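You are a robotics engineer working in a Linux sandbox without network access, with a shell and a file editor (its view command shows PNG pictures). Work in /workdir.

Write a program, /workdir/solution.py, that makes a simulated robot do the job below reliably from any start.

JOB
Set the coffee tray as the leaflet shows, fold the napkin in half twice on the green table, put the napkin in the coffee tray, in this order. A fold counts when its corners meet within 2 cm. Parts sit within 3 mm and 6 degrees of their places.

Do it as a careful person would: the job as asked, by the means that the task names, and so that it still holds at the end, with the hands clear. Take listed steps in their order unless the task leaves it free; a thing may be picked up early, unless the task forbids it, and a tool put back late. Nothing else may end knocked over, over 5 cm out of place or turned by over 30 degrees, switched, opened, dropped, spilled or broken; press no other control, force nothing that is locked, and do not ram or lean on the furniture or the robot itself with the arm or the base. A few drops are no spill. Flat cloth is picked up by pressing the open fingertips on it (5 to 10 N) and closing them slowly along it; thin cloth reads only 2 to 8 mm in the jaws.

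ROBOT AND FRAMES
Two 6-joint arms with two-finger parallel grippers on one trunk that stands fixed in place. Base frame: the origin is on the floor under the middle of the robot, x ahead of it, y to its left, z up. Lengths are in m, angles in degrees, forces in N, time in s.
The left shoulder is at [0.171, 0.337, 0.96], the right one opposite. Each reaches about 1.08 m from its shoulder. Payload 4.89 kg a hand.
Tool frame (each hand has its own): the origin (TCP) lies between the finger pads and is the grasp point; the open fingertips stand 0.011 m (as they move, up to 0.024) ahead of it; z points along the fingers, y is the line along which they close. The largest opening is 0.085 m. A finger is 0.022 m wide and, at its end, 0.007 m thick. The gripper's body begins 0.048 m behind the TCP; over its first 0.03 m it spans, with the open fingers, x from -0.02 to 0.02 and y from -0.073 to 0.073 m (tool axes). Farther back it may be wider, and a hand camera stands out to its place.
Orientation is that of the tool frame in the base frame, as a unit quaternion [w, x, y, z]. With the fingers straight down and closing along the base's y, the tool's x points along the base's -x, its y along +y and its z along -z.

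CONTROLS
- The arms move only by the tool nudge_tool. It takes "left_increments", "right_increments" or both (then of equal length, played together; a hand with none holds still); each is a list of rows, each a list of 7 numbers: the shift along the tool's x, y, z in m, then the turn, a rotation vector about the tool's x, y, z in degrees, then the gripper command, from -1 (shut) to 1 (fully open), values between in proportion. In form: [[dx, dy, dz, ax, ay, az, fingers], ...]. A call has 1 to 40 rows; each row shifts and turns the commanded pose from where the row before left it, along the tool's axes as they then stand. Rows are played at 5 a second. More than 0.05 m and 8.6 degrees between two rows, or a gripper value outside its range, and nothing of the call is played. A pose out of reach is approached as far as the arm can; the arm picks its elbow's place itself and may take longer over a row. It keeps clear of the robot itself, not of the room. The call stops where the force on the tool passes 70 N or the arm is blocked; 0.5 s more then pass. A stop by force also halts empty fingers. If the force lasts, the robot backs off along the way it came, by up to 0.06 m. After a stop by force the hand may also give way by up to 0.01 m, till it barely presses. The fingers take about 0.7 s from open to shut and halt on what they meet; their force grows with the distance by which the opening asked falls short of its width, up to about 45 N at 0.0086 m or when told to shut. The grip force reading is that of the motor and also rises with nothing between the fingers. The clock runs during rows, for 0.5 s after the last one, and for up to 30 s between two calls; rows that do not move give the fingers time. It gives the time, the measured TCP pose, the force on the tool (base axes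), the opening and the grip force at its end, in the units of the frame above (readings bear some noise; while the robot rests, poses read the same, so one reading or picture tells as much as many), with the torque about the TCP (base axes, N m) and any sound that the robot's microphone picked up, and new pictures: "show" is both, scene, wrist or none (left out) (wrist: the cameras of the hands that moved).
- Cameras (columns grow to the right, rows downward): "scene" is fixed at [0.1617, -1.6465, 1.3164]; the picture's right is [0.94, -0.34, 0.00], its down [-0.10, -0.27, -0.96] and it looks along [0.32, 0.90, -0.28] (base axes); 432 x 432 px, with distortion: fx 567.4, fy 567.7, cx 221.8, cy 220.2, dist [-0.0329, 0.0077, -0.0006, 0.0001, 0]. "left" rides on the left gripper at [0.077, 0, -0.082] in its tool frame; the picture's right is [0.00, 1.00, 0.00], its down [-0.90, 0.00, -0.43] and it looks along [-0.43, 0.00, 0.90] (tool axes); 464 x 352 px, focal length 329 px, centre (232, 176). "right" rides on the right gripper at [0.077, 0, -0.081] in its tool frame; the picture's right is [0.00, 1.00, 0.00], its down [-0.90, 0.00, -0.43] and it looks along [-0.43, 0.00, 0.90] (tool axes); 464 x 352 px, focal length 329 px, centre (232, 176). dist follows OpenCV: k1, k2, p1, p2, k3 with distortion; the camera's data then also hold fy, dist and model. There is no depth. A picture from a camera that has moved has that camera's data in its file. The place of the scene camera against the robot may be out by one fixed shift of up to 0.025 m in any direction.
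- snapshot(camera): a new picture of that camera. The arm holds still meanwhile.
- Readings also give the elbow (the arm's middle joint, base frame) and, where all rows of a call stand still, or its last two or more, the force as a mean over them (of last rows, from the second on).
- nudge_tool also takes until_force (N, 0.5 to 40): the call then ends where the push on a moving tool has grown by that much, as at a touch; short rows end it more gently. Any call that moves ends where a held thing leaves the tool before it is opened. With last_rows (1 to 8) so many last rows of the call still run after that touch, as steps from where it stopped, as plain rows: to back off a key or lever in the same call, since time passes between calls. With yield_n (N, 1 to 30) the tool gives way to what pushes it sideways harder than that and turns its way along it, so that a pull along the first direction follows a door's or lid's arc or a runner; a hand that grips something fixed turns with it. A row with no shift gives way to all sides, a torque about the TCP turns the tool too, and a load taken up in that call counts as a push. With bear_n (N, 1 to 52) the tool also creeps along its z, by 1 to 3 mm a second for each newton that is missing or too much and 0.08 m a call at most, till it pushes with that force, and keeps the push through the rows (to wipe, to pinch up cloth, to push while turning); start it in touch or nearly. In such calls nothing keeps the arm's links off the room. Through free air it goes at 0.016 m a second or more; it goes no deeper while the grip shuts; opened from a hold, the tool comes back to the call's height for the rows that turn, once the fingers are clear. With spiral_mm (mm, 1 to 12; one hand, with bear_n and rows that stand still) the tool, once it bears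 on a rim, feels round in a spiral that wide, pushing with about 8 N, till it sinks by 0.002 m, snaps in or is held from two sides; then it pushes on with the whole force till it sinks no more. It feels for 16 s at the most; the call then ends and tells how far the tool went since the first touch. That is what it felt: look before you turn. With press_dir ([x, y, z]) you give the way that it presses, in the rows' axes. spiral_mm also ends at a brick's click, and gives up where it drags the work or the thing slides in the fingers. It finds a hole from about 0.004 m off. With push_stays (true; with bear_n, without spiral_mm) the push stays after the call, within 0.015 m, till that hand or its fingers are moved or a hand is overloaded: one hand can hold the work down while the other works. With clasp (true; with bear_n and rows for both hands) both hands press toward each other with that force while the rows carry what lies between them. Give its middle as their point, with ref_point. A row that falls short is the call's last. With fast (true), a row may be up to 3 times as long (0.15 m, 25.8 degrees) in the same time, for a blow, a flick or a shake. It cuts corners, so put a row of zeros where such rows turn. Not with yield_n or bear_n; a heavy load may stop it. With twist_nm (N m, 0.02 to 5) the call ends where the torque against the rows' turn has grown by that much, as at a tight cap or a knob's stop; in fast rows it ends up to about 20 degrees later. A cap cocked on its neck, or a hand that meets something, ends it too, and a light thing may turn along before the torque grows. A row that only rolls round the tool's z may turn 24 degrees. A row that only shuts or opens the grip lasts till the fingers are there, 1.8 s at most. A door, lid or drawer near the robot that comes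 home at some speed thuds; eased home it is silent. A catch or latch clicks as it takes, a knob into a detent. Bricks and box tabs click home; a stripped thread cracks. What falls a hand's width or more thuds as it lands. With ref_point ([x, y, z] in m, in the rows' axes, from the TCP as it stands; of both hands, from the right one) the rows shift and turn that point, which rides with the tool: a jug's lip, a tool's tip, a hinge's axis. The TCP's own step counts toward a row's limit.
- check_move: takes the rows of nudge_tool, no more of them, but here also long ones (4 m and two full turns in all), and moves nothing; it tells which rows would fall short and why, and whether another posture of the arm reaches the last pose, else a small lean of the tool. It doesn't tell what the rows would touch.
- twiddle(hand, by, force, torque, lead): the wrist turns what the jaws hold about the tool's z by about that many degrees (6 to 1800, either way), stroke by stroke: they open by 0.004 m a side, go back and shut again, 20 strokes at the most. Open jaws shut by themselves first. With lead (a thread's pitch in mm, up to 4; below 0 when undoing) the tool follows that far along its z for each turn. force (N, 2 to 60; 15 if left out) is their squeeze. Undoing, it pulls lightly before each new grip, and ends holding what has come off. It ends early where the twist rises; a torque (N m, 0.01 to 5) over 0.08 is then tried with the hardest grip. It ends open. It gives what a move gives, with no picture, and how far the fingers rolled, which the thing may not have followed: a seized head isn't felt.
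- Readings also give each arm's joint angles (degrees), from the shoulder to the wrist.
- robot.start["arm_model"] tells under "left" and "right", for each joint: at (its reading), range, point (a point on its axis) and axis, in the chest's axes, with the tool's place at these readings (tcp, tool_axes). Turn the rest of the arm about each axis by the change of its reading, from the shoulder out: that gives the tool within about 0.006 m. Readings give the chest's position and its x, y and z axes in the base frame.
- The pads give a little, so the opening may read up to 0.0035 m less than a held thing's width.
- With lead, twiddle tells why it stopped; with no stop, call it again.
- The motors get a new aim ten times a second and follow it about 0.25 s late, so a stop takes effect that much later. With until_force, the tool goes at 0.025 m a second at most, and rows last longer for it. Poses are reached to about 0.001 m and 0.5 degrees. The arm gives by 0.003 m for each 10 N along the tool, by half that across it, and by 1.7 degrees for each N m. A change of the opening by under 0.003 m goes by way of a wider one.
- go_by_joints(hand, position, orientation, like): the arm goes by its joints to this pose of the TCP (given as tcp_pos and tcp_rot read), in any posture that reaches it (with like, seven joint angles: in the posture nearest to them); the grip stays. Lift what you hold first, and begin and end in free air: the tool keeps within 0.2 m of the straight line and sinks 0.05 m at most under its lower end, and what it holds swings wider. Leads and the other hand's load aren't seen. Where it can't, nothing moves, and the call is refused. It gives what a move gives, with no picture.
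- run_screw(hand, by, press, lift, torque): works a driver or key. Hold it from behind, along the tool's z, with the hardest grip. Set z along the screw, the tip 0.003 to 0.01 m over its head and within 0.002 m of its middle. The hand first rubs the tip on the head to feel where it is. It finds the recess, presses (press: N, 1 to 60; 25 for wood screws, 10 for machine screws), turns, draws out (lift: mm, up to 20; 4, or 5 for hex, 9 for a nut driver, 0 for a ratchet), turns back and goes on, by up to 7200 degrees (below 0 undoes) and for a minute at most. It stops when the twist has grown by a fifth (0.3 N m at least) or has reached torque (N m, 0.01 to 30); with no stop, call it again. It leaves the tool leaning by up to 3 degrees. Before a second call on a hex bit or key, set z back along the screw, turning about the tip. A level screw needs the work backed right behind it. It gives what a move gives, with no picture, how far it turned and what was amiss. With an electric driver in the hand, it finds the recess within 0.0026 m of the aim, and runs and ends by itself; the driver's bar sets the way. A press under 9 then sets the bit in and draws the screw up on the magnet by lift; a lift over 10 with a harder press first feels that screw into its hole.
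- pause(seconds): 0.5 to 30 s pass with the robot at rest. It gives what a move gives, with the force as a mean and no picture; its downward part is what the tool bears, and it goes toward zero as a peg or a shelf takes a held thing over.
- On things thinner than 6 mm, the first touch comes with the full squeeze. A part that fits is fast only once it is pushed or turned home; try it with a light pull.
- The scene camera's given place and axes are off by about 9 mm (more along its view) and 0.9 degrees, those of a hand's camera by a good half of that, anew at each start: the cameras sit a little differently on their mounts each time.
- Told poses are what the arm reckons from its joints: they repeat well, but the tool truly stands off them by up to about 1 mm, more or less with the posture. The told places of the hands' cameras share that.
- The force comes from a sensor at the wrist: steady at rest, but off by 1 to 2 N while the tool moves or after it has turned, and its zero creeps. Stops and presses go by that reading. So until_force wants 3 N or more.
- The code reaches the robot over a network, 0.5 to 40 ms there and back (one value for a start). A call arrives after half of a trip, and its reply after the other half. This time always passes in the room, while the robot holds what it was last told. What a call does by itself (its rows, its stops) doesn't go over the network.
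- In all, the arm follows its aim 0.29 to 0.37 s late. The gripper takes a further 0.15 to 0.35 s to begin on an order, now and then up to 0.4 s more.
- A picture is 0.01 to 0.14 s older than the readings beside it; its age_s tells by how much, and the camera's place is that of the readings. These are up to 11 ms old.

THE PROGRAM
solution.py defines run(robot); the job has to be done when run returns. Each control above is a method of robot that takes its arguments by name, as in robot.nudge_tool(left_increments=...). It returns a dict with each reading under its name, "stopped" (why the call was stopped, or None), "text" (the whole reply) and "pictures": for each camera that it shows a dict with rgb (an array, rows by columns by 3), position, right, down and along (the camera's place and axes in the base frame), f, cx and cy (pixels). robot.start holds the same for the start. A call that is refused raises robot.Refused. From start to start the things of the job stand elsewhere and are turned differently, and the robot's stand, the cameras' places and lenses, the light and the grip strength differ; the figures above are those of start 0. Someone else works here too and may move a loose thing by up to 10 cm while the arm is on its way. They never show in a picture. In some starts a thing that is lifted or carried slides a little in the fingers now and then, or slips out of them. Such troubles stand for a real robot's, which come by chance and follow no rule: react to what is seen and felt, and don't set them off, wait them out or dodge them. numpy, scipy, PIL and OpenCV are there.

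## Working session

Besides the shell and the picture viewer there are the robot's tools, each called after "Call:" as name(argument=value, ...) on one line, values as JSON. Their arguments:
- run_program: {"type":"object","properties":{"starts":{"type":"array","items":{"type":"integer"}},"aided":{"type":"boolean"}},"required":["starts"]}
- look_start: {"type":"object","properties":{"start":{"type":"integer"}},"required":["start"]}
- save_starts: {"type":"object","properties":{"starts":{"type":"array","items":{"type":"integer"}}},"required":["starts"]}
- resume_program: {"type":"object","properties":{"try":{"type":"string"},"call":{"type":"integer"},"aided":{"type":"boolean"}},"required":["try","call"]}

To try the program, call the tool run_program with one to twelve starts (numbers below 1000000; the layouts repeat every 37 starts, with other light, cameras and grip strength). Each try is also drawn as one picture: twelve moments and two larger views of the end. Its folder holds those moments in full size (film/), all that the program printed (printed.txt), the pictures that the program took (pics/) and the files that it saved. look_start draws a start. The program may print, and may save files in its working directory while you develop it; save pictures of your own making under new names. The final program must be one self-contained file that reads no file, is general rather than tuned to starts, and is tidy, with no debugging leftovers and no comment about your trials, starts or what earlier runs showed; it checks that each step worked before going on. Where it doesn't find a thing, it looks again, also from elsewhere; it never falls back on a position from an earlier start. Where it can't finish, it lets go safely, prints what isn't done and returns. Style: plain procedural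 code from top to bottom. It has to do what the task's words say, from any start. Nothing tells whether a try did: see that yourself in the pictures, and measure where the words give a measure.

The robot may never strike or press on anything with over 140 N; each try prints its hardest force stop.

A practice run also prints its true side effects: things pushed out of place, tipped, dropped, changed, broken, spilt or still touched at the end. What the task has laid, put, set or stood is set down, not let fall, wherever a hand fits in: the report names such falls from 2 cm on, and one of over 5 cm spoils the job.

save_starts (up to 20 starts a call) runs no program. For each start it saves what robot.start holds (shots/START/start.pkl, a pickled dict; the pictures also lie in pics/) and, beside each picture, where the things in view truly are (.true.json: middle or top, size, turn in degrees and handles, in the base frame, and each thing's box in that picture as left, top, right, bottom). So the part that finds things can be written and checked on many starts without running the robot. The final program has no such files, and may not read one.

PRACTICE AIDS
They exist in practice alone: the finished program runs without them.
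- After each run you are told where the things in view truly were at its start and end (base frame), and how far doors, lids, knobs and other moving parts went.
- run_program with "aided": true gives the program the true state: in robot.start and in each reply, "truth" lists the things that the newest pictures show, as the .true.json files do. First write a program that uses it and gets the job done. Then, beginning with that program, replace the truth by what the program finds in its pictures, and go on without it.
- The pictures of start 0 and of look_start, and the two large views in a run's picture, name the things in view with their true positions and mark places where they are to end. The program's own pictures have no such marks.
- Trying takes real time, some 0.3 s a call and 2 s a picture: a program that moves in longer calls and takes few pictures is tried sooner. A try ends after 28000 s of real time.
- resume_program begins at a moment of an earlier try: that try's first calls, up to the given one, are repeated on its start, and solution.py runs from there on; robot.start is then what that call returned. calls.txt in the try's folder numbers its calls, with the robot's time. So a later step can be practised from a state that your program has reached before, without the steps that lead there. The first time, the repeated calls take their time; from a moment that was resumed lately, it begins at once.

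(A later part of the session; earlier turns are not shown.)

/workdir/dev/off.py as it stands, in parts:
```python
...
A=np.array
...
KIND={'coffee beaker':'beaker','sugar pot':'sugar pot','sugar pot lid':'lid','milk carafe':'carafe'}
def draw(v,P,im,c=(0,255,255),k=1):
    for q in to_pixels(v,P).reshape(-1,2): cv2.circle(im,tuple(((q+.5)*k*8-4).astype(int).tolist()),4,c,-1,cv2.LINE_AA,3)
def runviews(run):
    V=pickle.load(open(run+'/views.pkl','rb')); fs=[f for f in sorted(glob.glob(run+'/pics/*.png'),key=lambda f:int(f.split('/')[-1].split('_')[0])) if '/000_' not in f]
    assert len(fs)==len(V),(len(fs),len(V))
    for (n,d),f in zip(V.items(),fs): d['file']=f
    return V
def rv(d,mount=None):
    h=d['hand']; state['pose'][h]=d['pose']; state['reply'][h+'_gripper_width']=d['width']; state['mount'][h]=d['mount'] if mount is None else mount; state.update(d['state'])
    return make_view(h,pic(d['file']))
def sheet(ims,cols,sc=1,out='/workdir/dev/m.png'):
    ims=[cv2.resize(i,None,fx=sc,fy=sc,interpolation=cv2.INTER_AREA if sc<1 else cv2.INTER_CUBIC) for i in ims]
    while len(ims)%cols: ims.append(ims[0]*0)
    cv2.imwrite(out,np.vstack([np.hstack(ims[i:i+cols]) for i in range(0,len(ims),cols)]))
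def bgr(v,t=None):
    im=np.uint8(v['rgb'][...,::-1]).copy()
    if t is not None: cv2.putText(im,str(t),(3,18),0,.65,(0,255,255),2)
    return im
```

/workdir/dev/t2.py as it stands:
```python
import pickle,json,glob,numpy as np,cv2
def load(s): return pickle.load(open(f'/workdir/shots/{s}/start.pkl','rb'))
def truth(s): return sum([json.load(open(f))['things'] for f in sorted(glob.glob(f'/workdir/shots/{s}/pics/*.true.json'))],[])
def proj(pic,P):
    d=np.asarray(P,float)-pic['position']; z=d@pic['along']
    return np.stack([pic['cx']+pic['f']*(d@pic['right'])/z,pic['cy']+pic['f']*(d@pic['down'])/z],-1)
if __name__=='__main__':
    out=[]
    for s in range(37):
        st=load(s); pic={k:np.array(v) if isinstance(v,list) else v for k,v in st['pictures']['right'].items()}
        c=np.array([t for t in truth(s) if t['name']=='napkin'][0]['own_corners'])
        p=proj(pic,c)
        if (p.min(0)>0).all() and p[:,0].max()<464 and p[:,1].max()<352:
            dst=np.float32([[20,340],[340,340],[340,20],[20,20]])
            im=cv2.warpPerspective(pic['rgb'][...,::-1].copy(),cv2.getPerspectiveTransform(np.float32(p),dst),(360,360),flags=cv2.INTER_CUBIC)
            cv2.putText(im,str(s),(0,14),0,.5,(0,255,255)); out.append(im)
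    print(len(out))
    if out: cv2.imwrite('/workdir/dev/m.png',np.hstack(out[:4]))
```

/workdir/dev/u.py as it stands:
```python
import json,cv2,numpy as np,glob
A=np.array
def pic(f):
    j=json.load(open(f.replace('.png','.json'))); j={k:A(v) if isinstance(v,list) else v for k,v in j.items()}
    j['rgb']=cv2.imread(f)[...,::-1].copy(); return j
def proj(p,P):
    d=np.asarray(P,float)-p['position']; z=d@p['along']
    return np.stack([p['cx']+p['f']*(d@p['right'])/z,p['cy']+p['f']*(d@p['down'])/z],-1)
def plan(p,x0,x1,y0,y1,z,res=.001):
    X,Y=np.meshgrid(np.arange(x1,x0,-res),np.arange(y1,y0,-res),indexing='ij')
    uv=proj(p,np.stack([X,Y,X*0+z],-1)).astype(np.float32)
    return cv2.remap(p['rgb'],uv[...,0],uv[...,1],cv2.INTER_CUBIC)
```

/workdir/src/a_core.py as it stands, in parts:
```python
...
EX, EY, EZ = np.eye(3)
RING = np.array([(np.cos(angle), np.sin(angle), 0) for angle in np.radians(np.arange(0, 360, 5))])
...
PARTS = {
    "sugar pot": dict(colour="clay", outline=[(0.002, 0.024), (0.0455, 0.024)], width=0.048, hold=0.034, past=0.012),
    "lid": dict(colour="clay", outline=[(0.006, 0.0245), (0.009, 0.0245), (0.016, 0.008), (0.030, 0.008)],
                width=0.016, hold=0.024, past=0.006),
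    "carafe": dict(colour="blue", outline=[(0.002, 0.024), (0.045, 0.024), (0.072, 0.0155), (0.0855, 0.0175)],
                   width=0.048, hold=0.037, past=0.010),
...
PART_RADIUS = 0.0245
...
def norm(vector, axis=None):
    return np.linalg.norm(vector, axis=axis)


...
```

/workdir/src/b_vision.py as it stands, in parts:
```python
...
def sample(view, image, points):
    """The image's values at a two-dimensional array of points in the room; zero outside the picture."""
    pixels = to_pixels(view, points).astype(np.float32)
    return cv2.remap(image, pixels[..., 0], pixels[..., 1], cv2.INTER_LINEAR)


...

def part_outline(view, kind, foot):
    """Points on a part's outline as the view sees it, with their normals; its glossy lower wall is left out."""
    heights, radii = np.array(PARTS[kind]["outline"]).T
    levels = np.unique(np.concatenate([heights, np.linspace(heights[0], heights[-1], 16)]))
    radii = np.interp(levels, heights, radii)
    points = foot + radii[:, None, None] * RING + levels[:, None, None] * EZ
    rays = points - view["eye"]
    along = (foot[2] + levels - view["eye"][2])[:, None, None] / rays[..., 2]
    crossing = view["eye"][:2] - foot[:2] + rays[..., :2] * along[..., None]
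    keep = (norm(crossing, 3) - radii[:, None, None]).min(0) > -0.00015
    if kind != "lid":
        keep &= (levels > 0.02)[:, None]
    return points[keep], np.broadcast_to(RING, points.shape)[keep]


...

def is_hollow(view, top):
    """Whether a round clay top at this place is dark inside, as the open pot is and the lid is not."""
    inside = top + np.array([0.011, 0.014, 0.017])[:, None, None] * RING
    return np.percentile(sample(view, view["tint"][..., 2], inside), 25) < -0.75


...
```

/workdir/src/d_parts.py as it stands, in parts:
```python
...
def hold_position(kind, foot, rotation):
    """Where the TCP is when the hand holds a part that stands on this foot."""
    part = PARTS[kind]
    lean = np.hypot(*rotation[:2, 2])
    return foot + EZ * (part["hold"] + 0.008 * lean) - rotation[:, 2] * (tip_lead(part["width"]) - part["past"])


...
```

```bash
cd /workdir && ls dev runs | head -150; wc -l runs/019_start4/solution.py runs/017_start4/solution.py; grep -n "^def " runs/019_start4/solution.py
```

```text
dev:
build.py
cal.py
crop.py
dbg.py
ids.txt
lib0.py
lib1.py
lib2.py
lib3.py
m.png
m2.png
meas.py
mont.py
mounts020.pkl
off.py
pv.py
sheet.py
sheet0.png
sheet1.png
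sheet2.png
show.sh
t1.py
t10.py
t11.py
t12.py
t2.py
t3.py
t4.py
t5.py
t6.py
t7.py
t8.py
t9.py
u.py
x_slip.py

runs:
002_start1
004_start0
005_start6
006_start11
006_start6
007_start12
007_start15
007_start27
007_start6
008_start10
008_start12
008_start14
008_start16
008_start24
008_start26
009_start11
009_start15
009_start27
009_start30
009_start4
009_start6
010_start11
010_start15
010_start5
010_start9
011_start11
011_start17
011_start20
011_start4
011_start5
012_start11
012_start17
012_start20
012_start4
012_start5
012_start9
013_start11
013_start17
013_start20
013_start4
013_start5
013_start9
014_start11
014_start17
014_start4
014_start5
015_start11
015_start17
015_start27
015_start4
015_start5
015_start6
016_start11
016_start20
016_start21
016_start4
016_start5
016_start9
017_start11
017_start15
017_start18
017_start20
017_start21
017_start23
017_start27
017_start28
017_start4
017_start5
017_start6
017_start9
018_start11
018_start15
018_start20
018_start21
018_start4
018_start5
018_start6
018_start9
019_start11
019_start17
019_start20
019_start21
019_start4
019_start5
019_start6
019_start9
020_start0
020_start1
020_start17
020_start5
021_start0
021_start11
021_start13
021_start17
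021_start22
021_start3
022_start1
022_start10
022_start11
022_start13
022_start2
022_start22
022_start3
022_start4
022_start6
022_start7
022_start8
022_start9
023_start13
023_start3
023_start4
023_start40
  243 runs/019_start4/solution.py
  196 runs/017_start4/solution.py
  439 total
9:def log(*a): print(*a,file=LOG,flush=True)
10:def pose(h):
13:def Rz(t): return Rot.from_euler('z',t,degrees=True).as_matrix()
14:def ori(yaw=0,tilt=0): return Rz(yaw)@Rot.from_euler('y',-tilt,degrees=True).as_matrix()@DOWN
15:def gcmd(w): return float(np.clip(2*w/.085-1,-1,1))
16:def width(h): return S['last'][h+'_gripper_width']
17:def play(paths,**kw):
34:def go(goals,step=.04,turn=7.5,n=1,hold=0,**kw):
43:def snap(c):
48:def begin(robot):
54:def tip(w): return float(np.interp(w,[0,.02,.04,.06,.085],[.024,.024,.0222,.0187,.011]))
56:def start_id(robot):
58:def tool(P,R,w):
61:def stretch(h,p,R):
69:def lean(d,t): return Rot.from_rotvec(np.cross([0,0,1],d)*np.radians(t)).as_matrix()
70:def settle(hs,n=1): return go({h:(None,None,None) for h in hs},n=n)
71:def frame(a,b):
74:def see():
80:def report(tag,a,b,order):
83:def pinch(spec,f=6,dw=.005,z0=.745,zup=.80):
95:def lay(ends,Rs,d,H,tilts,prof):
108:def release(hs,d):
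112:def fold1(X,Y,sg,tilt,prof,w=.06,ins=.015,skew=0):
123:def fold2(E,op,sg,tilts,prof,ins=(.025,.13),offs=(0,-.007),w=.06,nt=29):
145:def slide(h,P0,y0,P1,y1,zt=.745,f=3,w=.08):
151:def flat(yaw,t): return ori(yaw,t)@Rz(90)
152:def run(robot):
157:def poly(h,pts,R,step=.012,hold=0,w=0):
164:def clamp(h,P,R):
168:def unclamp(h,out=.05,wo=.018,flat=0):
174:def slide(h,P0,y0,P1,y1,zt=.745,f=3,w=.08):
181:def Ry(t): return Rot.from_euler('y',t,degrees=True).as_matrix()
182:def Rx(t): return Rot.from_euler('x',t,degrees=True).as_matrix()
183:def jaw(h,pitch,splay=16): return Ry(pitch)@Rx(-SG[h]*splay)@ori(-90*SG[h])
184:def both(pts,ys,w=0,step=.012,hold=0,turn=5):
196:def main(robot):
```

```bash
cd /workdir && sed -n 196,243p runs/019_start4/solution.py; echo -------; sed -n '/^def main/,$p' runs/017_start4/solution.py; grep -h RES runs/019_start*/log.txt | head -80
```

```text
def main(robot):
    s=start_id(robot); tr=S['tray']; F=tr[0]-.175; TL=tr[1]+.143; h='right'
    mode,turn,lam,bulge,out={4:('I',90,30,.7,45),11:('I',-90,30,.7,45),5:('I',90,15,.7,70),20:('I',-90,40,1,45),21:('I',90,40,.3,30),17:('I',-90,30,.7,70),9:('U',90,-60,.7,0),6:('U',-90,-60,.7,0)}[s]
    log('RES',s,mode,turn,lam,bulge,out)
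    Y=TL+.18
    fold1(F+.09,Y,-1,25,LINE)
    c=S['nap']; a,b=(c[0]+c[3])/2,(c[1]+c[2])/2; u,v,yaw=frame(a,b); C=(a+b)/2-u*.076
    go({'left':([.55,Y+.35,.97],ori(),.085)})
    slide(h,C,yaw,[F-.033+.1515,Y],turn,zt=.742)
    c=see(); top,bot=([0,3],[1,2]) if turn>0 else ([1,2],[0,3]); b=EY*np.sign(turn)
    Kt,Kb=c[top].mean(0),c[bot].mean(0)
    log('RES turned',((c[3]-c[0])*1000).round(),((c[2]-c[1])*1000).round(),((Kb-Kt)*1000).round(),'over',round((F-Kt[0])*1000),S['top'])
    go({h:([F-.05,Y-.2,.9],ori(45),.085)})
    y=sorted([(Kt-b*.022)[1],(Kt-b*.128)[1]]); ys={'right':(y[0],0),'left':(y[1],0)}
    over=F-.002-Kt[0]; L=.303-over; r=.1515-over
    both([(F-.06,.84,-58)],{k:(v[0]+SG[k]*.05,0) for k,v in ys.items()},.085); del S['xzp']
    both([(F-.06,.743,-58)],ys,.085); both([(F-.002,.743,-58)],ys,.085,hold=1)
    go({k:(None,None,0) for k in ys},n=8,hold=3); log('RES clamp',[width(k) for k in ys])
    rel=lambda: ((see()-[F,Kt[1],.74])*1000).round()[top+bot].tolist()
    if mode=='I':
        Xc=F+.025
        both([(F-.01,.77,-55),(Xc-.045,.74+r*.9,-25),(Xc,.74+r+.012,-5)],ys,hold=2)
        log('RES apex',rel()); snap('left'); snap('right')
        Kb=S['nap'][bot].mean(0); Ex=Kb[0]-over; Xc=S['xzp'][0]; rx=Ex-Xc; sg=1
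    else:
        both([(F+.02,.80,-58),(F+.03,.74+L+.015,-58)],ys,step=.015,hold=4); log('RES hang',rel())
        both([(F+.09,.74+L-.025,-58),(F+.19,.74+r+.012,-58)],ys,hold=2); log('RES apex',rel())
        Kb=S['nap'][bot].mean(0); Ex=Kb[0]+over; Xc=S['xzp'][0]; rx=Ex-Xc; sg=-1
    p0=S['xzp'][2]; dy=Kb[1]-Kt[1]; ts=np.linspace(0,1,7)[1:]
    for t in ts:
        an=t*np.pi/2; k=bulge+(1-bulge)/(np.sin(an)+np.cos(an))
        if t==ts[0]: paths={k_:[] for k_ in ys}
        for tt in (t-1/12,t):
            an=tt*np.pi/2; k=bulge+(1-bulge)/(np.sin(an)+np.cos(an))
            for k_ in ys:
                R=jaw(k_,p0+(lam-p0)*tt)
                paths[k_].append((A([Xc+rx*k*np.sin(an),ys[k_][0]+dy*tt,.757+(r-.005)*k*np.cos(an)])-R[:,2]*.024,R,0))
    play({k:v+v[-1:]*2 for k,v in paths.items()}); order=[bot[1],bot[0],top[0],top[1]]
    report('placed',sg*EX,b,order)
    if mode=='I':
        go({k:(None,None,.018) for k in ys},n=2,hold=2); d=A([np.sin(np.radians(out)),0,np.cos(np.radians(out))])
    else:
        go({k:(pose(k)[0]+EZ*.006,None,.018) for k in ys},n=2,hold=2); d=A([-.85,0,.5])
    go({k:(pose(k)[0]+d*.04,None,None) for k in ys},step=.008)
    go({k:(pose(k)[0]+EZ*.08+EY*SG[k]*.04,None,None) for k in ys})
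    go({'left':([.55,Y+.35,.97],ori(),.085)})
    go({h:([F+.0,Y,.9],ori(),.085)})
    report('fold2',sg*EX,b,order); snap('right')
-------
def main(robot):
    s=start_id(robot); tr=S['tray']; F=tr[0]-.175; TL=tr[1]+.143; h='right'
    plan,tilts,prof,lt,off={4:('A',(20,20),ARC,55,.04),11:('A',(20,20),ARC,55,.06),5:('A',(0,30),ARC,45,.04),20:('A',(0,30),ARC,45,.06),
      21:('B',(20,10),ARC,55,.04),9:('B',(20,10),ARC,55,.06),6:('B',(45,0),ARC,45,.04),15:('B',(45,0),ARC,45,.06),
      27:('B',(0,0),ARC,60,.025),18:('B',(35,20),ARC,60,.05),23:('A',(0,0),ARC,60,.025),28:('B',(35,20),LINE,55,.05)}[s]
    log('RES',s,plan,tilts,lt,off)
    Y=TL+.175
    if plan=='A':
        fold1(F+.055,Y,-1,25,LINE); a,b,order=fold2(TL+.12,1,-1,tilts,ARC,ins=(.028,.13))
    else:
        fold1(F+.185,Y,1,12,ARC); a,b,order=fold2(TL+.22,-1,1,tilts,prof,ins=(.025,.13))
    K=S['nap'].mean(0); C=K-(a+b)*.074
    side,other=(a,b) if plan=='A' else (b,a)
    turn=(180-np.degrees(np.arctan2(side[1],side[0]))+180)%360-180
    over=.032; Cy=TL+.14
    slide(h,C,-turn/2,[F-over+.074,Cy],turn/2)
    Q=Rz(turn); a,b,other=Q@a,Q@b,Q@other
    report('slid',a,b,order); K=S['nap'].mean(0)
    R=flat(0,lt); P=A([F-.002,(K-other*off)[1],.744])
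    p=tool(P,R,0)-np.sign(R[2,0])*.011*R[:,0]*(abs(R[2,0])>.05)
    go({h:(p+[-.06,0,.1],R,.085)}); go({h:(p+[-.06,0,0],R,.085)},step=.025); go({h:(p,R,.085)},step=.015,hold=1)
    snap('right')
    go({h:(None,None,0)},n=8,hold=3); log('RES clamp',width(h),'over',round((F-K[0])*1000))
    report('clamped',a,b,order); L=.148-(P[0]-K[0])
    play({h:[(p+[L*.7*(1-np.cos(t)),0,(L+.02)*np.sin(t)],R,0) for t in np.radians(np.linspace(5,90,16))]})
    go({h:(pose(h)[0]+EZ*.09,None,0)},step=.025,hold=2)
    report('hang2',-EZ if plan=='B' else -EZ,other,order)
    T=tr+[.031,-.031,0]; Q=Rz(90); a,b,other=Q@a,Q@b,Q@other; R=Q@R
    E=T+other*(.074-off); E[1]=T[1]-.066; E[2]=.755
    at=lambda s,z:(tool([E[0],E[1]+s,z],R,0),R,0)
    go({h:at(.14,.985)},step=.025,turn=5,hold=3)
    go({h:at(.14,.746+L+.008)},step=.02,hold=2)
    play({h:[at(.14*(1-np.sin(t)),E[2]+(L-.001)*np.cos(t)) for t in np.radians(np.linspace(4,90,20))]})
    report('laid',a,b,order)
    n=R[:,1]*np.sign(R[2,1]); p=at(0,E[2])[0]
    play({h:[(p+n*(w-.004)/2,R,w) for w in (.008,.014,.02,.02)]})
    go({h:(pose(h)[0]-R[:,2]*.05,None,None)},step=.008)
    go({h:(pose(h)[0]+EZ*.1,None,None)})
    go({h:([T[0]-.09,T[1],.92],ori(),.085)})
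    report('tray',a,b,order); snap('right')
RES 11 I -90 30 0.7 45
RES width [0.0019, 0.0019]
RES fold1 [-4. -7.  1.] [ 3. -5.  1.] 0.76
RES turned [-6.  4.  1.] [-4. -3. -1.] [300.   7.   9.] over 29 0.759
RES clamp [0.0115, 0.0108]
RES apex [[24.0, 11.0, 157.0], [24.0, 1.0, 160.0], [210.0, 5.0, 1.0], [204.0, 9.0, 2.0]]
RES placed   42 a [3, 10, -7, -6] b [2, 5, -9, 1] 0.783
RES fold2    15 a [-7, 0, -2, 8] b [1, 4, -5, 1] 0.77
RES 17 I -90 30 0.7 70
RES width [0.002, 0.002]
RES fold1 [-3. -6.  1.] [ 1. -6.  0.] 0.759
RES turned [-7.  3.  1.] [-4. -1. -1.] [300.   6.   8.] over 29 0.759
RES clamp [0.0043, 0.0151]
RES apex [[30.0, 2.0, 160.0], [30.0, 2.0, 164.0], [209.0, 5.0, 1.0], [203.0, 8.0, 2.0]]
RES placed   37 a [2, 7, -5, -3] b [-2, 3, -2, 0] 0.777
RES ERR RuntimeError('short') ['    return play({h:[(p+(p1-p)*t,R@Rot.from_rotvec(rv*t).as_matrix(),w0+(w-w0)*t) for t in [*(np.arange(1,n+1)/n)]+[1]*hold] for h,(p,R,w0,p1,rv,w) in full.items()},**kw)', '  File "solution.py", line 32, in play', "    if e>.03 and not r['stopped'] and 'bear_n' not in kw: raise RuntimeError('short')", '                                                          ^^^^^^^^^^^^^^^^^^^^^^^^^^^', 'RuntimeError: short']
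RES 20 I -90 40 1 45
RES width [0.0023, 0.0023]
RES fold1 [ 0. -6.  1.] [ 3. -6.  0.] 0.759
RES turned [-6. -1.  1.] [-5. -2. -2.] [300.   6.  10.] over 29 0.759
RES clamp [0.0081, 0.0072]
RES apex [[26.0, 10.0, 167.0], [27.0, 16.0, 170.0], [205.0, 8.0, 1.0], [197.0, 7.0, 2.0]]
RES placed   63 a [3, 11, -8, -7] b [6, 6, -2, -8] 0.8
RES ERR RuntimeError('short') ['    return play({h:[(p+(p1-p)*t,R@Rot.from_rotvec(rv*t).as_matrix(),w0+(w-w0)*t) for t in [*(np.arange(1,n+1)/n)]+[1]*hold] for h,(p,R,w0,p1,rv,w) in full.items()},**kw)', '  File "solution.py", line 32, in play', "    if e>.03 and not r['stopped'] and 'bear_n' not in kw: raise RuntimeError('short')", '                                                          ^^^^^^^^^^^^^^^^^^^^^^^^^^^', 'RuntimeError: short']
RES 21 I 90 40 0.3 30
RES width [0.002, 0.002]
RES fold1 [-1. -7.  1.] [ 2. -6.  0.] 0.759
RES turned [ 6. -2.  7.] [6. 2. 0.] [302. -10.   3.] over 29 0.759
RES clamp [0.0055, 0.0073]
RES apex [[26.0, 0.0, 169.0], [28.0, -2.0, 161.0], [203.0, -8.0, 1.0], [206.0, -7.0, 2.0]]
RES placed   40 a [7, 4, -3, -8] b [1, 0, 1, -1] 0.787
RES ERR RuntimeError('short') ['    return play({h:[(p+(p1-p)*t,R@Rot.from_rotvec(rv*t).as_matrix(),w0+(w-w0)*t) for t in [*(np.arange(1,n+1)/n)]+[1]*hold] for h,(p,R,w0,p1,rv,w) in full.items()},**kw)', '  File "solution.py", line 32, in play', "    if e>.03 and not r['stopped'] and 'bear_n' not in kw: raise RuntimeError('short')", '                                                          ^^^^^^^^^^^^^^^^^^^^^^^^^^^', 'RuntimeError: short']
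RES 4 I 90 30 0.7 45
RES width [0.002, 0.002]
RES fold1 [ 1. -7.  1.] [ 0. -8.  0.] 0.759
RES turned [7. 0. 8.] [ 8. -1.  0.] [302.  -5.   3.] over 30 0.759
RES clamp [0.0063, 0.0076]
RES apex [[26.0, -2.0, 168.0], [28.0, -3.0, 161.0], [202.0, -1.0, 1.0], [208.0, -1.0, 1.0]]
RES placed   46 a [11, 5, -6, -9] b [1, 2, 0, -2] 0.784
RES fold2     7 a [1, -5, 1, 1] b [-1, 1, 3, -2] 0.77
RES 5 I 90 15 0.7 70
RES width [0.002, 0.002]
RES fold1 [ 0. -6.  1.] [ 3. -6.  0.] 0.759
RES turned [ 5. -1.  6.] [6. 3. 0.] [302.  -7.   2.] over 28 0.759
RES clamp [0.0052, 0.0076]
RES apex [[26.0, -2.0, 167.0], [27.0, -2.0, 162.0], [199.0, -3.0, 1.0], [204.0, -1.0, 1.0]]
RES placed   47 a [14, 9, -10, -11] b [2, 0, 0, -1] 0.782
RES fold2    10 a [-1, -6, 3, 4] b [1, -1, 2, -2] 0.771
RES 6 U -90 -60 0.7 0
RES width [0.002, 0.002]
RES fold1 [ 0. -7.  1.] [ 1. -7.  0.] 0.759
RES turned [-2. -8.  1.] [-2. -4.  0.] [106. 282.   1.] over -141 0.759
RES clamp [0.0064, 0.0048]
RES hang [[142.0, 2.0, 1.0], [140.0, -2.0, 1.0], [248.0, 286.0, 1.0], [246.0, 278.0, 2.0]]
RES 9 U 90 -60 0.7 0
RES width [0.0019, 0.0019]
RES fold1 [-1. -7.  1.] [ 2. -6.  0.] 0.759
RES turned [ 6. -2.  6.] [6. 1. 0.] [299. -18.   2.] over 27 0.759
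RES clamp [0.0076, 0.0057]
RES hang [[-23.0, -2.0, 22.0], [-19.0, -6.0, 20.0], [267.0, -18.0, 1.0], [272.0, -17.0, 1.0]]
```

View /workdir/start0/pics/000_scene.png

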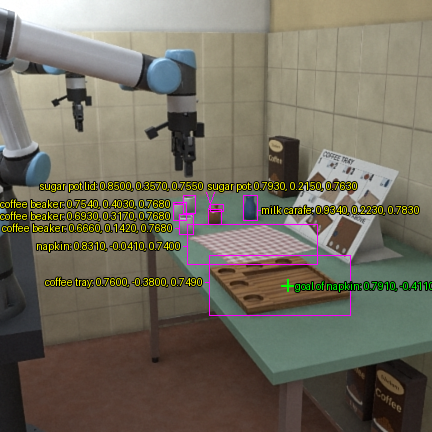

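```bash
cd /workdir && ls runs/023_start3 runs/022_start3; cat dev/x_slip.py; cat > dev/t13.py <<'EOF'
exec(open('/workdir/dev/off.py').read())
import re
# dataset of in-hand pictures
DS=[]
for run in sorted(glob.glob('runs/02[123]_*')):
    try: V=runviews(run)
    except Exception as e: print(run,e); continue
    g=None
    for l in open(run+'/log.txt'):
        m=re.match(r'RES\s+(gripped|carried|seated|set down|\S+) #(\d+) w (\S+)',l)
        if not m: continue
        n=int(m[2]); d=V[n]; p,R=d['pose']
        c=[t for t in d['truth'] if t['name'] in KIND]
        if not c: continue
        t=min(c,key=lambda t:norm(A(t['centre'])-p)); rel=R.T@(t['centre']-p)
        e=dict(run=run,n=n,tag=m[1],d=d,kind=KIND[t['name']],rel=rel,tilt=t['tilt'],w=float(m[3]),centre=A(t['centre']))
        if m[1]=='gripped': g=e
        e['g']=g; DS.append(e)
pickle.dump(DS,open('dev/ds.pkl','wb'))
print(len(DS))
for e in DS:
    if e['g'] is None or e['tag']=='gripped': continue
    R=e['d']['pose'][1]; s=R@(e['rel']-e['g']['rel'])*1000
    if (norm(s)>2.5 or e['tilt']>3) and e['tag'] not in('seated','set down'): print(e['run'][5:],e['n'],e['tag'],e['g']['kind'],e['kind'],s.round(1),e['tilt'],e['w'],'z',round(e['centre'][2],3))
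EOF
python dev/t13.py
```

```text
runs/022_start3:
calls.txt
film
film.png
log.txt
pics
printed.txt
solution.py
views.pkl

runs/023_start3:
calls.txt
film
film.png
log.txt
pics
printed.txt
solution.py
views.pkl
def run(robot):
    state.update(robot=robot, pose={}, green={}, loose=[], placed=[], grip={hand: OPEN for hand in SIDE}, mount={hand: np.zeros(6) for hand in SIDE})
    take_reply(robot.start, {}); dbg_begin(robot); h='left'; park('right')
    seen={(t['name'],*t['centre']) for t in robot.start['truth'] if t['name'] in _KIND}
    state['loose']=[dict(kind=_KIND[n],foot=np.array([x,y,.74])) for n,x,y,z in sorted(seen)]
    dead=set()
    for i in range(24):
        k=i%len(state['loose']); part=state['loose'][k]; kind=part['kind']; W=PARTS[kind]['width']
        if k in dead: continue
        mode=(i+i//6)%3; H=(.033,.053)[(i//3)%2]
        plan=plan_pick(h,part)
        if not plan: continue
        R=downward(*plan[1:]); p=hold_position(kind,part['foot'],R)
        move({h:way_to(h,p+EZ*.06,R,W+.024)},step=.048,swing=8.4)
        look(h); t=_near(part['foot'],kind)
        if not t or t['tilt']>5 or norm((t['centre']-part['foot'])[:2])>.004:
            if t: part['foot']=at_height(t['centre'],.74)
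            dbg('RES moved'); continue
        if try_move({h:[(p,None,None)]},step=.01,until_force=8): continue
        move({h:[(None,None,W-.006)]},rows=4); move({h:[(None,None,(0,W-.011,W-.006)[mode])]},rows=2)
        w0,f0=opening(h),state['reply'][h+'_grasp_force']; t0=state['reply']['time']; ph='lift'
        st=try_move({h:[(p+EZ*H,None,None)]},step=.015,hold=1)
        if not st:
            tops=obstacles(part); best=max(range(0,360,30),key=lambda a:min(.09,min(norm(tops[:,:2]-(part['foot']+direction(a)*s)[:2],1).min() for s in(.03,.06,.1)))-(stretch(h,p+direction(a)*.1,R)>.8))
            ph='carry'; st=try_move({h:[(p+EZ*H+direction(best)*s,None,None) for s in (.1,0,.1,0)]},step=.02,hold=1)
        t1=state['reply']['time']-t0; w1=opening(h)
        look(h); q,Q=pose(h); t=_near(q,kind)
        drop=t and (q[2]-t['centre'][2])-(p[2]-.74-PARTS[kind]['outline'][-1][0]/2)
        dbg('RES',i,kind,'tilt',plan[2],'mode',mode,'H',H,'w',w0,w1,'f',f0,'drop',t and round(drop*1000),'part tilt',t and t['tilt'],('LOST %s %.1fs off %s'%(ph,t1,t and _mm((t['centre']-q)[:2])) if st else ''))
        if not st: try_move({h:[(p-EZ*.004,None,None)]},step=.005,until_force=4)
        elif t:
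            part['foot']=at_height(t['centre'],.74)
            if t['tilt']>5: dead.add(k)
        move({h:[(None,None,W+.02)]},rows=2)
580
021_start3 181 lifted beaker beaker [ -0.1  -0.7 -28.5] 0 0.0464 z 0.846
021_start3 183 carried beaker beaker [ -0.5  -0.1 -28.3] 0 0.0464 z 0.846
021_start3 185 over beaker beaker [  0.4  -1.6 -23.1] 7 0.0464 z 0.783
021_start3 206 over beaker beaker [ 0.3 -0.6 18.6] 0 0.0464 z 0.83
022_start13 43 carried sugar pot sugar pot [  0.4   0.1 -63.6] 0 0.0 z 0.763
022_start13 195 carried beaker beaker [ -2.2 -64.  -57.6] 90 0.0 z 0.764
022_start13 247 carried beaker beaker [ 27.   54.2 -57.5] 90 0.0 z 0.764
022_start3 43 carried sugar pot sugar pot [ -0.3   5.1 -85. ] 0 0.0 z 0.763
022_start3 188 carried beaker beaker [-0.5  0.  -2.6] 0 0.0464 z 0.892
022_start3 190 carried beaker beaker [-0.   0.7 -8.2] 1 0.0464 z 0.887
022_start3 205 carried beaker beaker [-0.4 -0.1 -6.1] 0 0.0464 z 0.888
022_start4 158 carried beaker beaker [-0.6  0.4 -4.7] 2 0.0465 z 0.859
022_start8 68 carried lid lid [-1.  -0.7  0.3] 4 0.0177 z 0.876
```

```bash
cd /workdir && cat > dev/t14.py <<'EOF'
exec(open('/workdir/dev/off.py').read())
DS=pickle.load(open('dev/ds.pkl','rb'))
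sel=[('021_start3',181),('022_start3',190),('022_start4',158),('022_start8',68),('022_start6',None)]
ims=[]
def show(e):
    v=rv(e['d']); im=bgr(v,'%s %d %s'%(e['run'][5:],e['n'],e['tag']))
    return im[60:,70:400]
for r,n in sel[:4]:
    e=[e for e in DS if e['run'].endswith(r) and e['n']==n][0]; ims+=[show(e['g']),show(e)]
for k in('sugar pot','carafe'):
    e=[e for e in DS if e['run'].endswith('022_start6') and e['kind']==k and e['tag']=='carried'][-1]; ims+=[show(e['g']),show(e)]
sheet(ims,4,1)
EOF
python dev/t14.py; grep -h "RES" runs/023_start*/log.txt | grep -v "drop [-]\?[012] part tilt 0 $" | head -50
```

```text
RES 2 beaker tilt 0 mode 2 H 0.033 w 0.0471 0.0422 f 12.2 drop 34 part tilt 0 LOST lift 2.5s off [1.4, 1.5]
RES moved
RES 9 carafe tilt 7 mode 1 H 0.053 w 0.0464 0.0464 f 19.4 drop 3 part tilt 0 
RES 14 beaker tilt 0 mode 1 H 0.033 w 0.0464 0.0464 f 20.0 drop 3 part tilt 0 
RES 19 beaker tilt 0 mode 1 H 0.033 w 0.0479 0.0376 f 19.6 drop 35 part tilt 0 LOST carry 3.9s off [1.7, -4.3]
RES 20 beaker tilt 0 mode 2 H 0.033 w 0.0464 0.0464 f 10.0 drop 24 part tilt 0 
RES moved
RES moved
RES 13 beaker tilt 0 mode 0 H 0.033 w 0.0475 0.0 f 28.0 drop 34 part tilt 1 LOST carry 4.5s off [16.0, -43.2]
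RES 0 beaker tilt 0 mode 0 H 0.033 w 0.0479 0.0 f 36.2 drop 36 part tilt 0 LOST carry 3.9s off [14.6, -22.8]
RES 3 carafe tilt 0 mode 0 H 0.053 w 0.0469 0.0465 f 35.5 drop 3 part tilt 0 
RES moved
RES 8 beaker tilt 0 mode 0 H 0.033 w 0.0479 0.0475 f 36.6 drop 28 part tilt 0 
RES 9 carafe tilt 0 mode 1 H 0.053 w 0.0465 0.0465 f 36.6 drop 7 part tilt 0 
RES 15 carafe tilt 0 mode 2 H 0.053 w 0.0465 0.0465 f 18.3 drop 4 part tilt 0 
RES 19 beaker tilt 0 mode 1 H 0.033 w 0.0465 0.0399 f 36.0 drop 34 part tilt 0 LOST carry 2.3s off [1.8, 3.5]
RES 3 carafe tilt 7 mode 0 H 0.053 w 0.0475 0.0351 f 20.8 drop 51 part tilt 6 
RES 4 sugar pot tilt 0 mode 1 H 0.053 w 0.0481 0.0375 f 20.5 drop 52 part tilt 0 LOST lift 1.9s off [-0.1, 0.1]
RES 6 beaker tilt 0 mode 1 H 0.033 w 0.0481 0.0373 f 19.8 drop 34 part tilt 0 LOST lift 2.7s off [0.8, 1.8]
RES moved
RES 23 lid tilt 0 mode 2 H 0.053 w 0.0173 0.0105 f 17.6 drop 52 part tilt 132 LOST carry 4.5s off [55.7, 77.1]
RES 4 sugar pot tilt 0 mode 1 H 0.053 w 0.0481 0.0481 f 19.8 drop 0 part tilt 1 
RES 6 beaker tilt 0 mode 1 H 0.033 w 0.0464 0.0464 f 19.2 drop 30 part tilt 0 
RES 8 beaker tilt 0 mode 0 H 0.033 w 0.0481 0.0 f 19.5 drop 37 part tilt 0 LOST carry 4.0s off [-10.2, 20.4]
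RES 9 carafe tilt 0 mode 1 H 0.053 w 0.0471 0.0372 f 18.9 drop 51 part tilt 5 LOST carry 2.3s off [4.9, -4.1]
RES 11 lid tilt 0 mode 0 H 0.053 w 0.0173 0.0173 f 19.3 drop 0 part tilt 3 
RES 15 carafe tilt 0 mode 2 H 0.053 w 0.0464 0.0464 f 9.7 drop 9 part tilt 0 
RES 20 beaker tilt 0 mode 2 H 0.033 w 0.0471 0.0464 f 11.2 drop 3 part tilt 0 
RES 23 lid tilt 0 mode 2 H 0.053 w 0.0173 0.0091 f 13.8 drop 52 part tilt 0 LOST carry 4.2s off [66.0, -9.1]
```

View /workdir/dev/m.png

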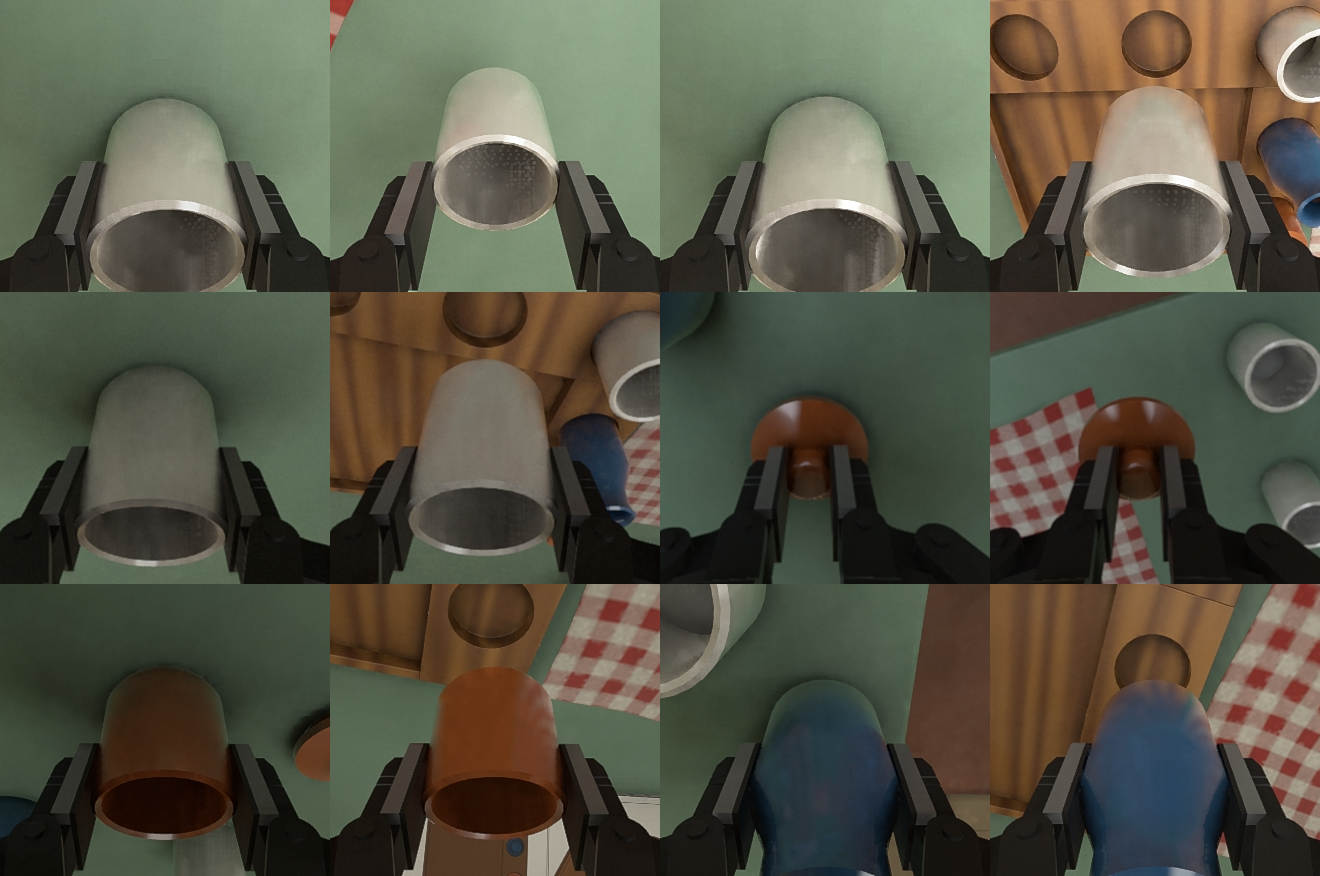

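```bash
cd /workdir && python - <<'EOF'
import re
s=open('src/b_vision.py').read()
s=s.replace('''def part_outline(view, kind, foot):
    """Points on a part's outline as the view sees it, with their normals; its glossy lower wall is left out."""''','''def part_outline(view, kind, foot, lowest=0.02):
    """Points on a part's outline as the view sees it, with their normals, from the height `lowest` up."""''')
s=s.replace("keep &= (levels > 0.02)[:, None]","keep &= (levels > lowest)[:, None]")
s=s.replace('''def is_hollow(''','''def edge_strength(view, kind, feet):
    """For each of some nearby feet, how well the picture's edges run along the outline and mouth of a part there."""
    middle = feet.mean(0)
    points, normals = part_outline(view, kind, middle, 0)
    height, radius = PARTS[kind]["outline"][-1]
    rings = [radius] if kind == "lid" else [radius, radius - 0.003]
    points = np.concatenate([points - middle] + [EZ * height + size * RING for size in rings])
    normals = np.concatenate([normals] + [RING] * len(rings))
    image = np.log(cv2.GaussianBlur(view["rgb"], (0, 0), 0.8) + 12)
    reach = normals * (0.0004 + norm(middle - view["eye"]) / view["f"])
    along = np.cross(EZ, reach)
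    points = feet[:, None] + points
    across, beside = (norm(sample(view, image, points + step) - sample(view, image, points - step), 2)
                      for step in (reach, along))
    seen = np.minimum(sample(view, view["free"], points + reach), sample(view, view["free"], points - reach)) > 0.99
    return (np.tanh(np.maximum(across - beside, 0) / 0.25) * seen).sum(1) / (seen.sum(1) + 30)


def is_hollow(''')
open('src/b_vision.py','w').write(s)
EOF
cat > dev/t15.py <<'EOF'
exec(open('/workdir/dev/off.py').read())
DS=pickle.load(open('dev/ds.pkl','rb'))
from collections import defaultdict
E=defaultdict(list)
for e in DS:
    if e['tag'] not in('carried','lifted','over','gripped') or e['w']<.01 or e['g'] is None: continue
    v=rv(e['d']); k=e['kind']; p,R=e['d']['pose']; foot=p-hold_position(k,np.zeros(3),R)
    true=foot[2]-(e['centre'][2]-PARTS[k]['outline'][-1][0]/2)
    dz=np.arange(-.003,.034,.0005)
    sc=edge_strength(v,k,foot-dz[:,None]*EZ); b=dz[sc.argmax()]
    other=sc[abs(dz-b)>.005].max()
    E[k].append(((b-true)*1000,sc.max(),other,true*1000))
    if abs(b-true)>.003 or true>.003: print(e['run'],e['n'],k,round(b*1000,1),round(true*1000,1),sc.max().round(2),other.round(2))
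for k,v in E.items(): v=A(v); print(k,len(v),np.percentile(v,[0,5,50,95,100],axis=0).T.round(2).tolist())
EOF
python dev/t15.py | tail -40
```

```text
runs/021_start3 121 carafe 19.0 -0.8 0.34 0.33
runs/021_start3 123 carafe 20.5 -0.3 0.34 0.34
runs/021_start3 139 carafe 20.0 -0.2 0.37 0.36
runs/021_start3 181 beaker 28.5 28.3 0.6 0.3
runs/021_start3 183 beaker 27.0 28.2 0.61 0.34
runs/021_start3 185 beaker 22.0 22.8 0.58 0.46
runs/021_start3 206 beaker 34.0 -18.7 0.48 0.43
runs/022_start1 80 carafe 3.5 0.1 0.43 0.42
runs/022_start10 97 carafe 15.5 0.2 0.3 0.27
runs/022_start10 99 carafe 17.0 0.9 0.3 0.29
runs/022_start10 112 carafe 6.0 0.1 0.35 0.26
runs/022_start10 116 carafe 3.0 -0.1 0.44 0.36
runs/022_start11 113 carafe 3.5 -0.2 0.47 0.39
runs/022_start13 116 carafe 3.0 -0.4 0.46 0.38
runs/022_start13 118 carafe 19.0 -0.8 0.33 0.32
runs/022_start13 135 carafe 4.0 -0.1 0.35 0.33
runs/022_start13 139 carafe 26.0 -0.3 0.29 0.25
runs/022_start2 77 lid 3.5 0.3 0.56 0.51
runs/022_start2 79 lid 4.0 0.6 0.6 0.42
runs/022_start2 81 lid 4.5 0.6 0.62 0.48
runs/022_start2 130 carafe 4.5 0.2 0.31 0.26
runs/022_start2 132 carafe 27.0 0.7 0.23 0.22
runs/022_start2 134 carafe 26.0 -0.2 0.33 0.29
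runs/022_start22 118 carafe 3.0 -0.6 0.5 0.34
runs/022_start3 97 lid 3.5 0.2 0.66 0.29
runs/022_start3 129 carafe 4.0 -0.1 0.44 0.39
runs/022_start3 131 carafe 19.5 0.2 0.34 0.31
runs/022_start3 190 beaker 7.5 7.7 0.58 0.27
runs/022_start3 205 beaker 5.5 6.1 0.54 0.2
runs/022_start4 67 lid 2.5 -0.5 0.65 0.33
runs/022_start4 116 carafe 9.0 0.3 0.33 0.31
runs/022_start4 158 beaker 5.5 4.8 0.47 0.23
runs/022_start8 135 carafe 3.0 -0.1 0.43 0.32
runs/022_start9 135 carafe 4.0 -0.1 0.31 0.3
runs/022_start9 137 carafe 12.5 -0.4 0.26 0.25
runs/022_start9 139 carafe 18.5 -0.3 0.31 0.3
sugar pot 77 [[-2.25, -1.82, -0.6, 0.87, 1.91], [0.41, 0.45, 0.59, 0.73, 0.76], [0.14, 0.16, 0.24, 0.36, 0.39], [-1.36, -0.76, 0.0, 0.96, 1.12]]
lid 83 [[-1.98, -1.24, 0.55, 3.14, 3.94], [0.35, 0.41, 0.56, 0.64, 0.66], [0.13, 0.2, 0.31, 0.44, 0.51], [-1.66, -0.62, -0.22, 0.56, 1.14]]
carafe 80 [[-2.33, -1.44, 1.1, 20.19, 26.33], [0.23, 0.28, 0.39, 0.55, 0.63], [0.22, 0.26, 0.33, 0.44, 0.52], [-1.25, -0.81, -0.14, 0.59, 0.91]]
beaker 194 [[-2.9, -2.45, -0.64, 0.9, 52.73], [0.28, 0.36, 0.52, 0.64, 0.72], [0.09, 0.12, 0.23, 0.34, 0.46], [-18.73, -0.73, -0.08, 1.41, 28.31]]
```

```bash
cd /workdir && cat > dev/t16.py <<'EOF'
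exec(open('/workdir/dev/off.py').read())
DS=pickle.load(open('dev/ds.pkl','rb'))
ims=[]
for r,n in [('022_start10',97),('022_start13',139),('022_start2',132),('021_start3',139),('022_start2',79),('022_start3',97)]:
    e=[e for e in DS if e['run'].endswith(r) and e['n']==n][0]
    v=rv(e['d']); k=e['kind']; foot=e['centre']-EZ*PARTS[k]['outline'][-1][0]/2
    im=cv2.resize(bgr(v,n),None,fx=1.5,fy=1.5)
    P,N=part_outline(v,k,foot,0); draw(v,P[::2],im,k=1.5); h,rad=PARTS[k]['outline'][-1]; draw(v,foot+EZ*h+rad*RING[::3],im,(0,0,255),1.5)
    ims.append(im[120:,130:570])
sheet(ims,3,1)
EOF
python dev/t16.py
```

```text
(no output)
```

View /workdir/dev/m.png

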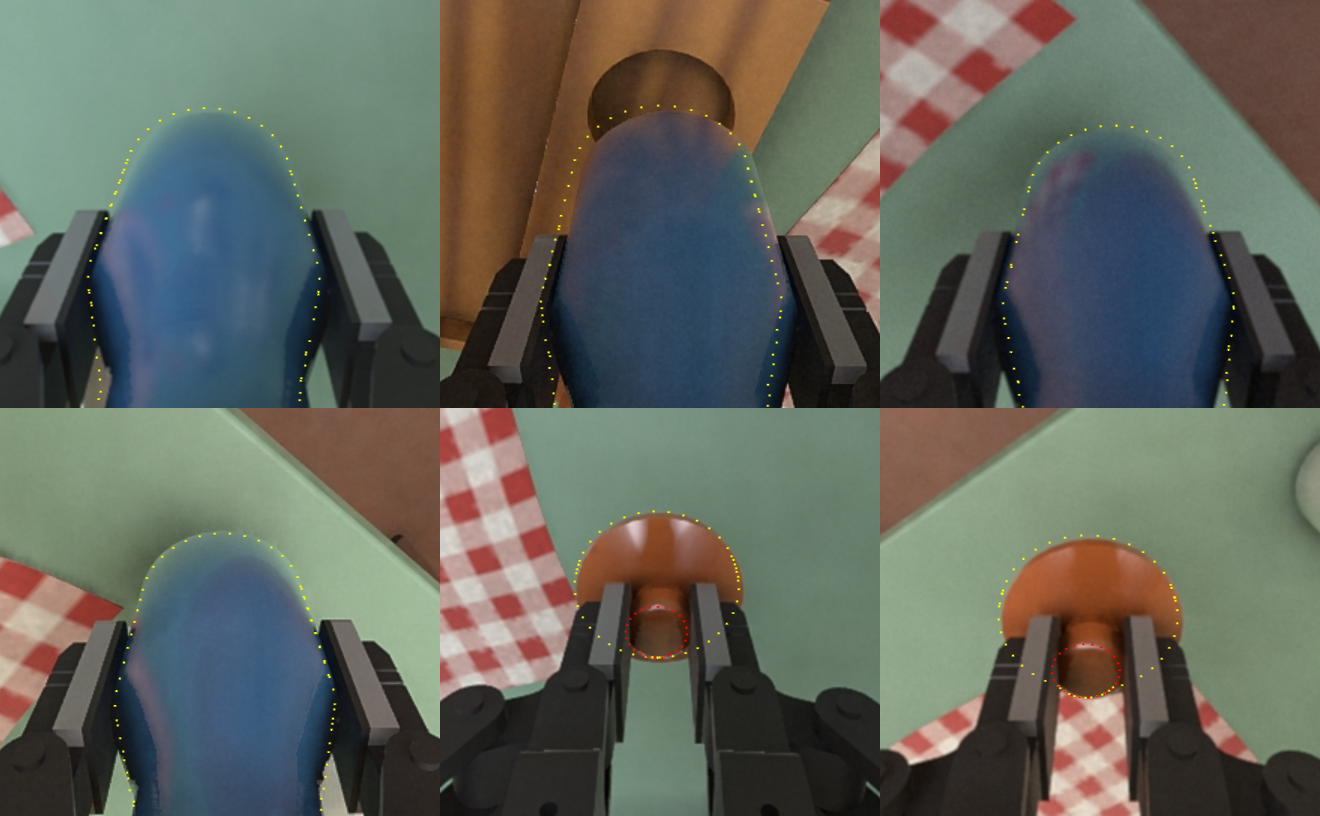

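```bash
cd /workdir && python - <<'EOF'
s=open('src/b_vision.py').read()
a=s.index('def edge_strength'); b=s.index('def is_hollow')
s=s[:a]+'''def rim_strength(view, kind, feet):
    """For each of some feet, how well the picture's edges run along the rims of a part that stands there."""
    height, radius = PARTS[kind]["outline"][-1]
    rims = [(height, radius), (0.007, PART_RADIUS) if kind == "lid" else (height, radius - 0.003)]
    points = feet[:, None] + np.concatenate([EZ * z + size * RING for z, size in rims])
    image = np.log(cv2.GaussianBlur(view["rgb"], (0, 0), 0.8) + 12)
    reach = np.tile(RING, (2, 1)) * (0.0004 + norm(feet.mean(0) - view["eye"]) / view["f"])
    across, along = (norm(sample(view, image, points + step) - sample(view, image, points - step), 2)
                     for step in (reach, np.cross(EZ, reach)))
    seen = np.minimum(sample(view, view["free"], points + reach), sample(view, view["free"], points - reach)) > 0.99
    return (np.tanh(np.maximum(across - along, 0) / 0.25) * seen).sum(1) / (seen.sum(1) + 30)


'''+s[b:]
s=s.replace('''def part_outline(view, kind, foot, lowest=0.02):
    """Points on a part's outline as the view sees it, with their normals, from the height `lowest` up."""''','''def part_outline(view, kind, foot):
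    """Points on a part's outline as the view sees it, with their normals; its glossy lower wall is left out."""''')
s=s.replace("keep &= (levels > lowest)[:, None]","keep &= (levels > 0.02)[:, None]")
open('src/b_vision.py','w').write(s)
EOF
sed -i 's/edge_strength/rim_strength/' dev/t15.py; python dev/t15.py | grep -v "start.* carafe" | tail -20;  python dev/t15.py | grep "start.* carafe" | awk '{print $4,$6}' | tr '\n' ';'
```

```text
runs/021_start17 90 lid 2.5 -0.6 0.52 0.29
runs/021_start3 84 lid 1.5 -1.7 0.56 0.27
runs/021_start3 181 beaker 28.5 28.3 0.58 0.23
runs/021_start3 183 beaker 27.0 28.2 0.61 0.23
runs/021_start3 185 beaker 22.5 22.8 0.48 0.41
runs/021_start3 206 beaker 33.0 -18.7 0.21 0.06
runs/022_start2 79 lid 4.0 0.6 0.49 0.35
runs/022_start2 81 lid 4.5 0.6 0.54 0.43
runs/022_start3 97 lid 3.5 0.2 0.57 0.28
runs/022_start3 190 beaker 7.5 7.7 0.53 0.11
runs/022_start3 205 beaker 5.5 6.1 0.5 0.08
runs/022_start4 67 lid 2.5 -0.5 0.57 0.29
runs/022_start4 158 beaker 5.5 4.8 0.39 0.12
sugar pot 77 [[-2.66, -1.82, -0.66, 0.76, 1.91], [0.35, 0.41, 0.63, 0.7, 0.71], [0.14, 0.15, 0.2, 0.25, 0.28], [-1.36, -0.76, 0.0, 0.96, 1.12]]
lid 83 [[-1.98, -1.05, 0.86, 3.05, 3.94], [0.34, 0.38, 0.49, 0.56, 0.57], [0.15, 0.18, 0.29, 0.4, 0.43], [-1.66, -0.62, -0.22, 0.56, 1.14]]
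carafe 80 [[-1.45, -0.57, 19.34, 26.16, 28.64], [0.18, 0.21, 0.29, 0.44, 0.52], [0.13, 0.16, 0.23, 0.29, 0.31], [-1.25, -0.81, -0.14, 0.59, 0.91]]
beaker 194 [[-2.71, -1.93, -0.51, 0.87, 51.73], [0.21, 0.32, 0.44, 0.56, 0.61], [0.06, 0.09, 0.13, 0.19, 0.41], [-18.73, -0.73, -0.08, 1.41, 28.31]]
23.0 0.28;25.5 0.28;23.0 0.27;19.0 0.29;21.0 0.28;22.0 0.26;19.0 0.26;21.0 0.31;19.0 0.32;20.5 0.32;20.0 0.3;21.0 0.3;21.5 0.28;22.5 0.27;13.5 0.33;14.0 0.32;14.0 0.32;20.5 0.27;20.0 0.28;22.5 0.27;23.5 0.19;25.0 0.18;23.5 0.23;20.5 0.31;21.0 0.3;20.0 0.32;20.5 0.32;19.0 0.3;20.5 0.3;28.5 0.21;26.5 0.21;27.5 0.22;25.0 0.23;27.0 0.23;26.0 0.23;18.0 0.26;18.5 0.28;21.0 0.25;20.5 0.33;19.5 0.3;19.5 0.33;18.0 0.3;19.5 0.29;17.5 0.28;15.0 0.29;13.0 0.29;18.0 0.28;15.5 0.25;15.5 0.2;16.5 0.26;23.5 0.23;23.0 0.2;22.0 0.23;21.0 0.24;18.0 0.23;20.5 0.23;17.5 0.23;18.0 0.22;18.5 0.25;
```

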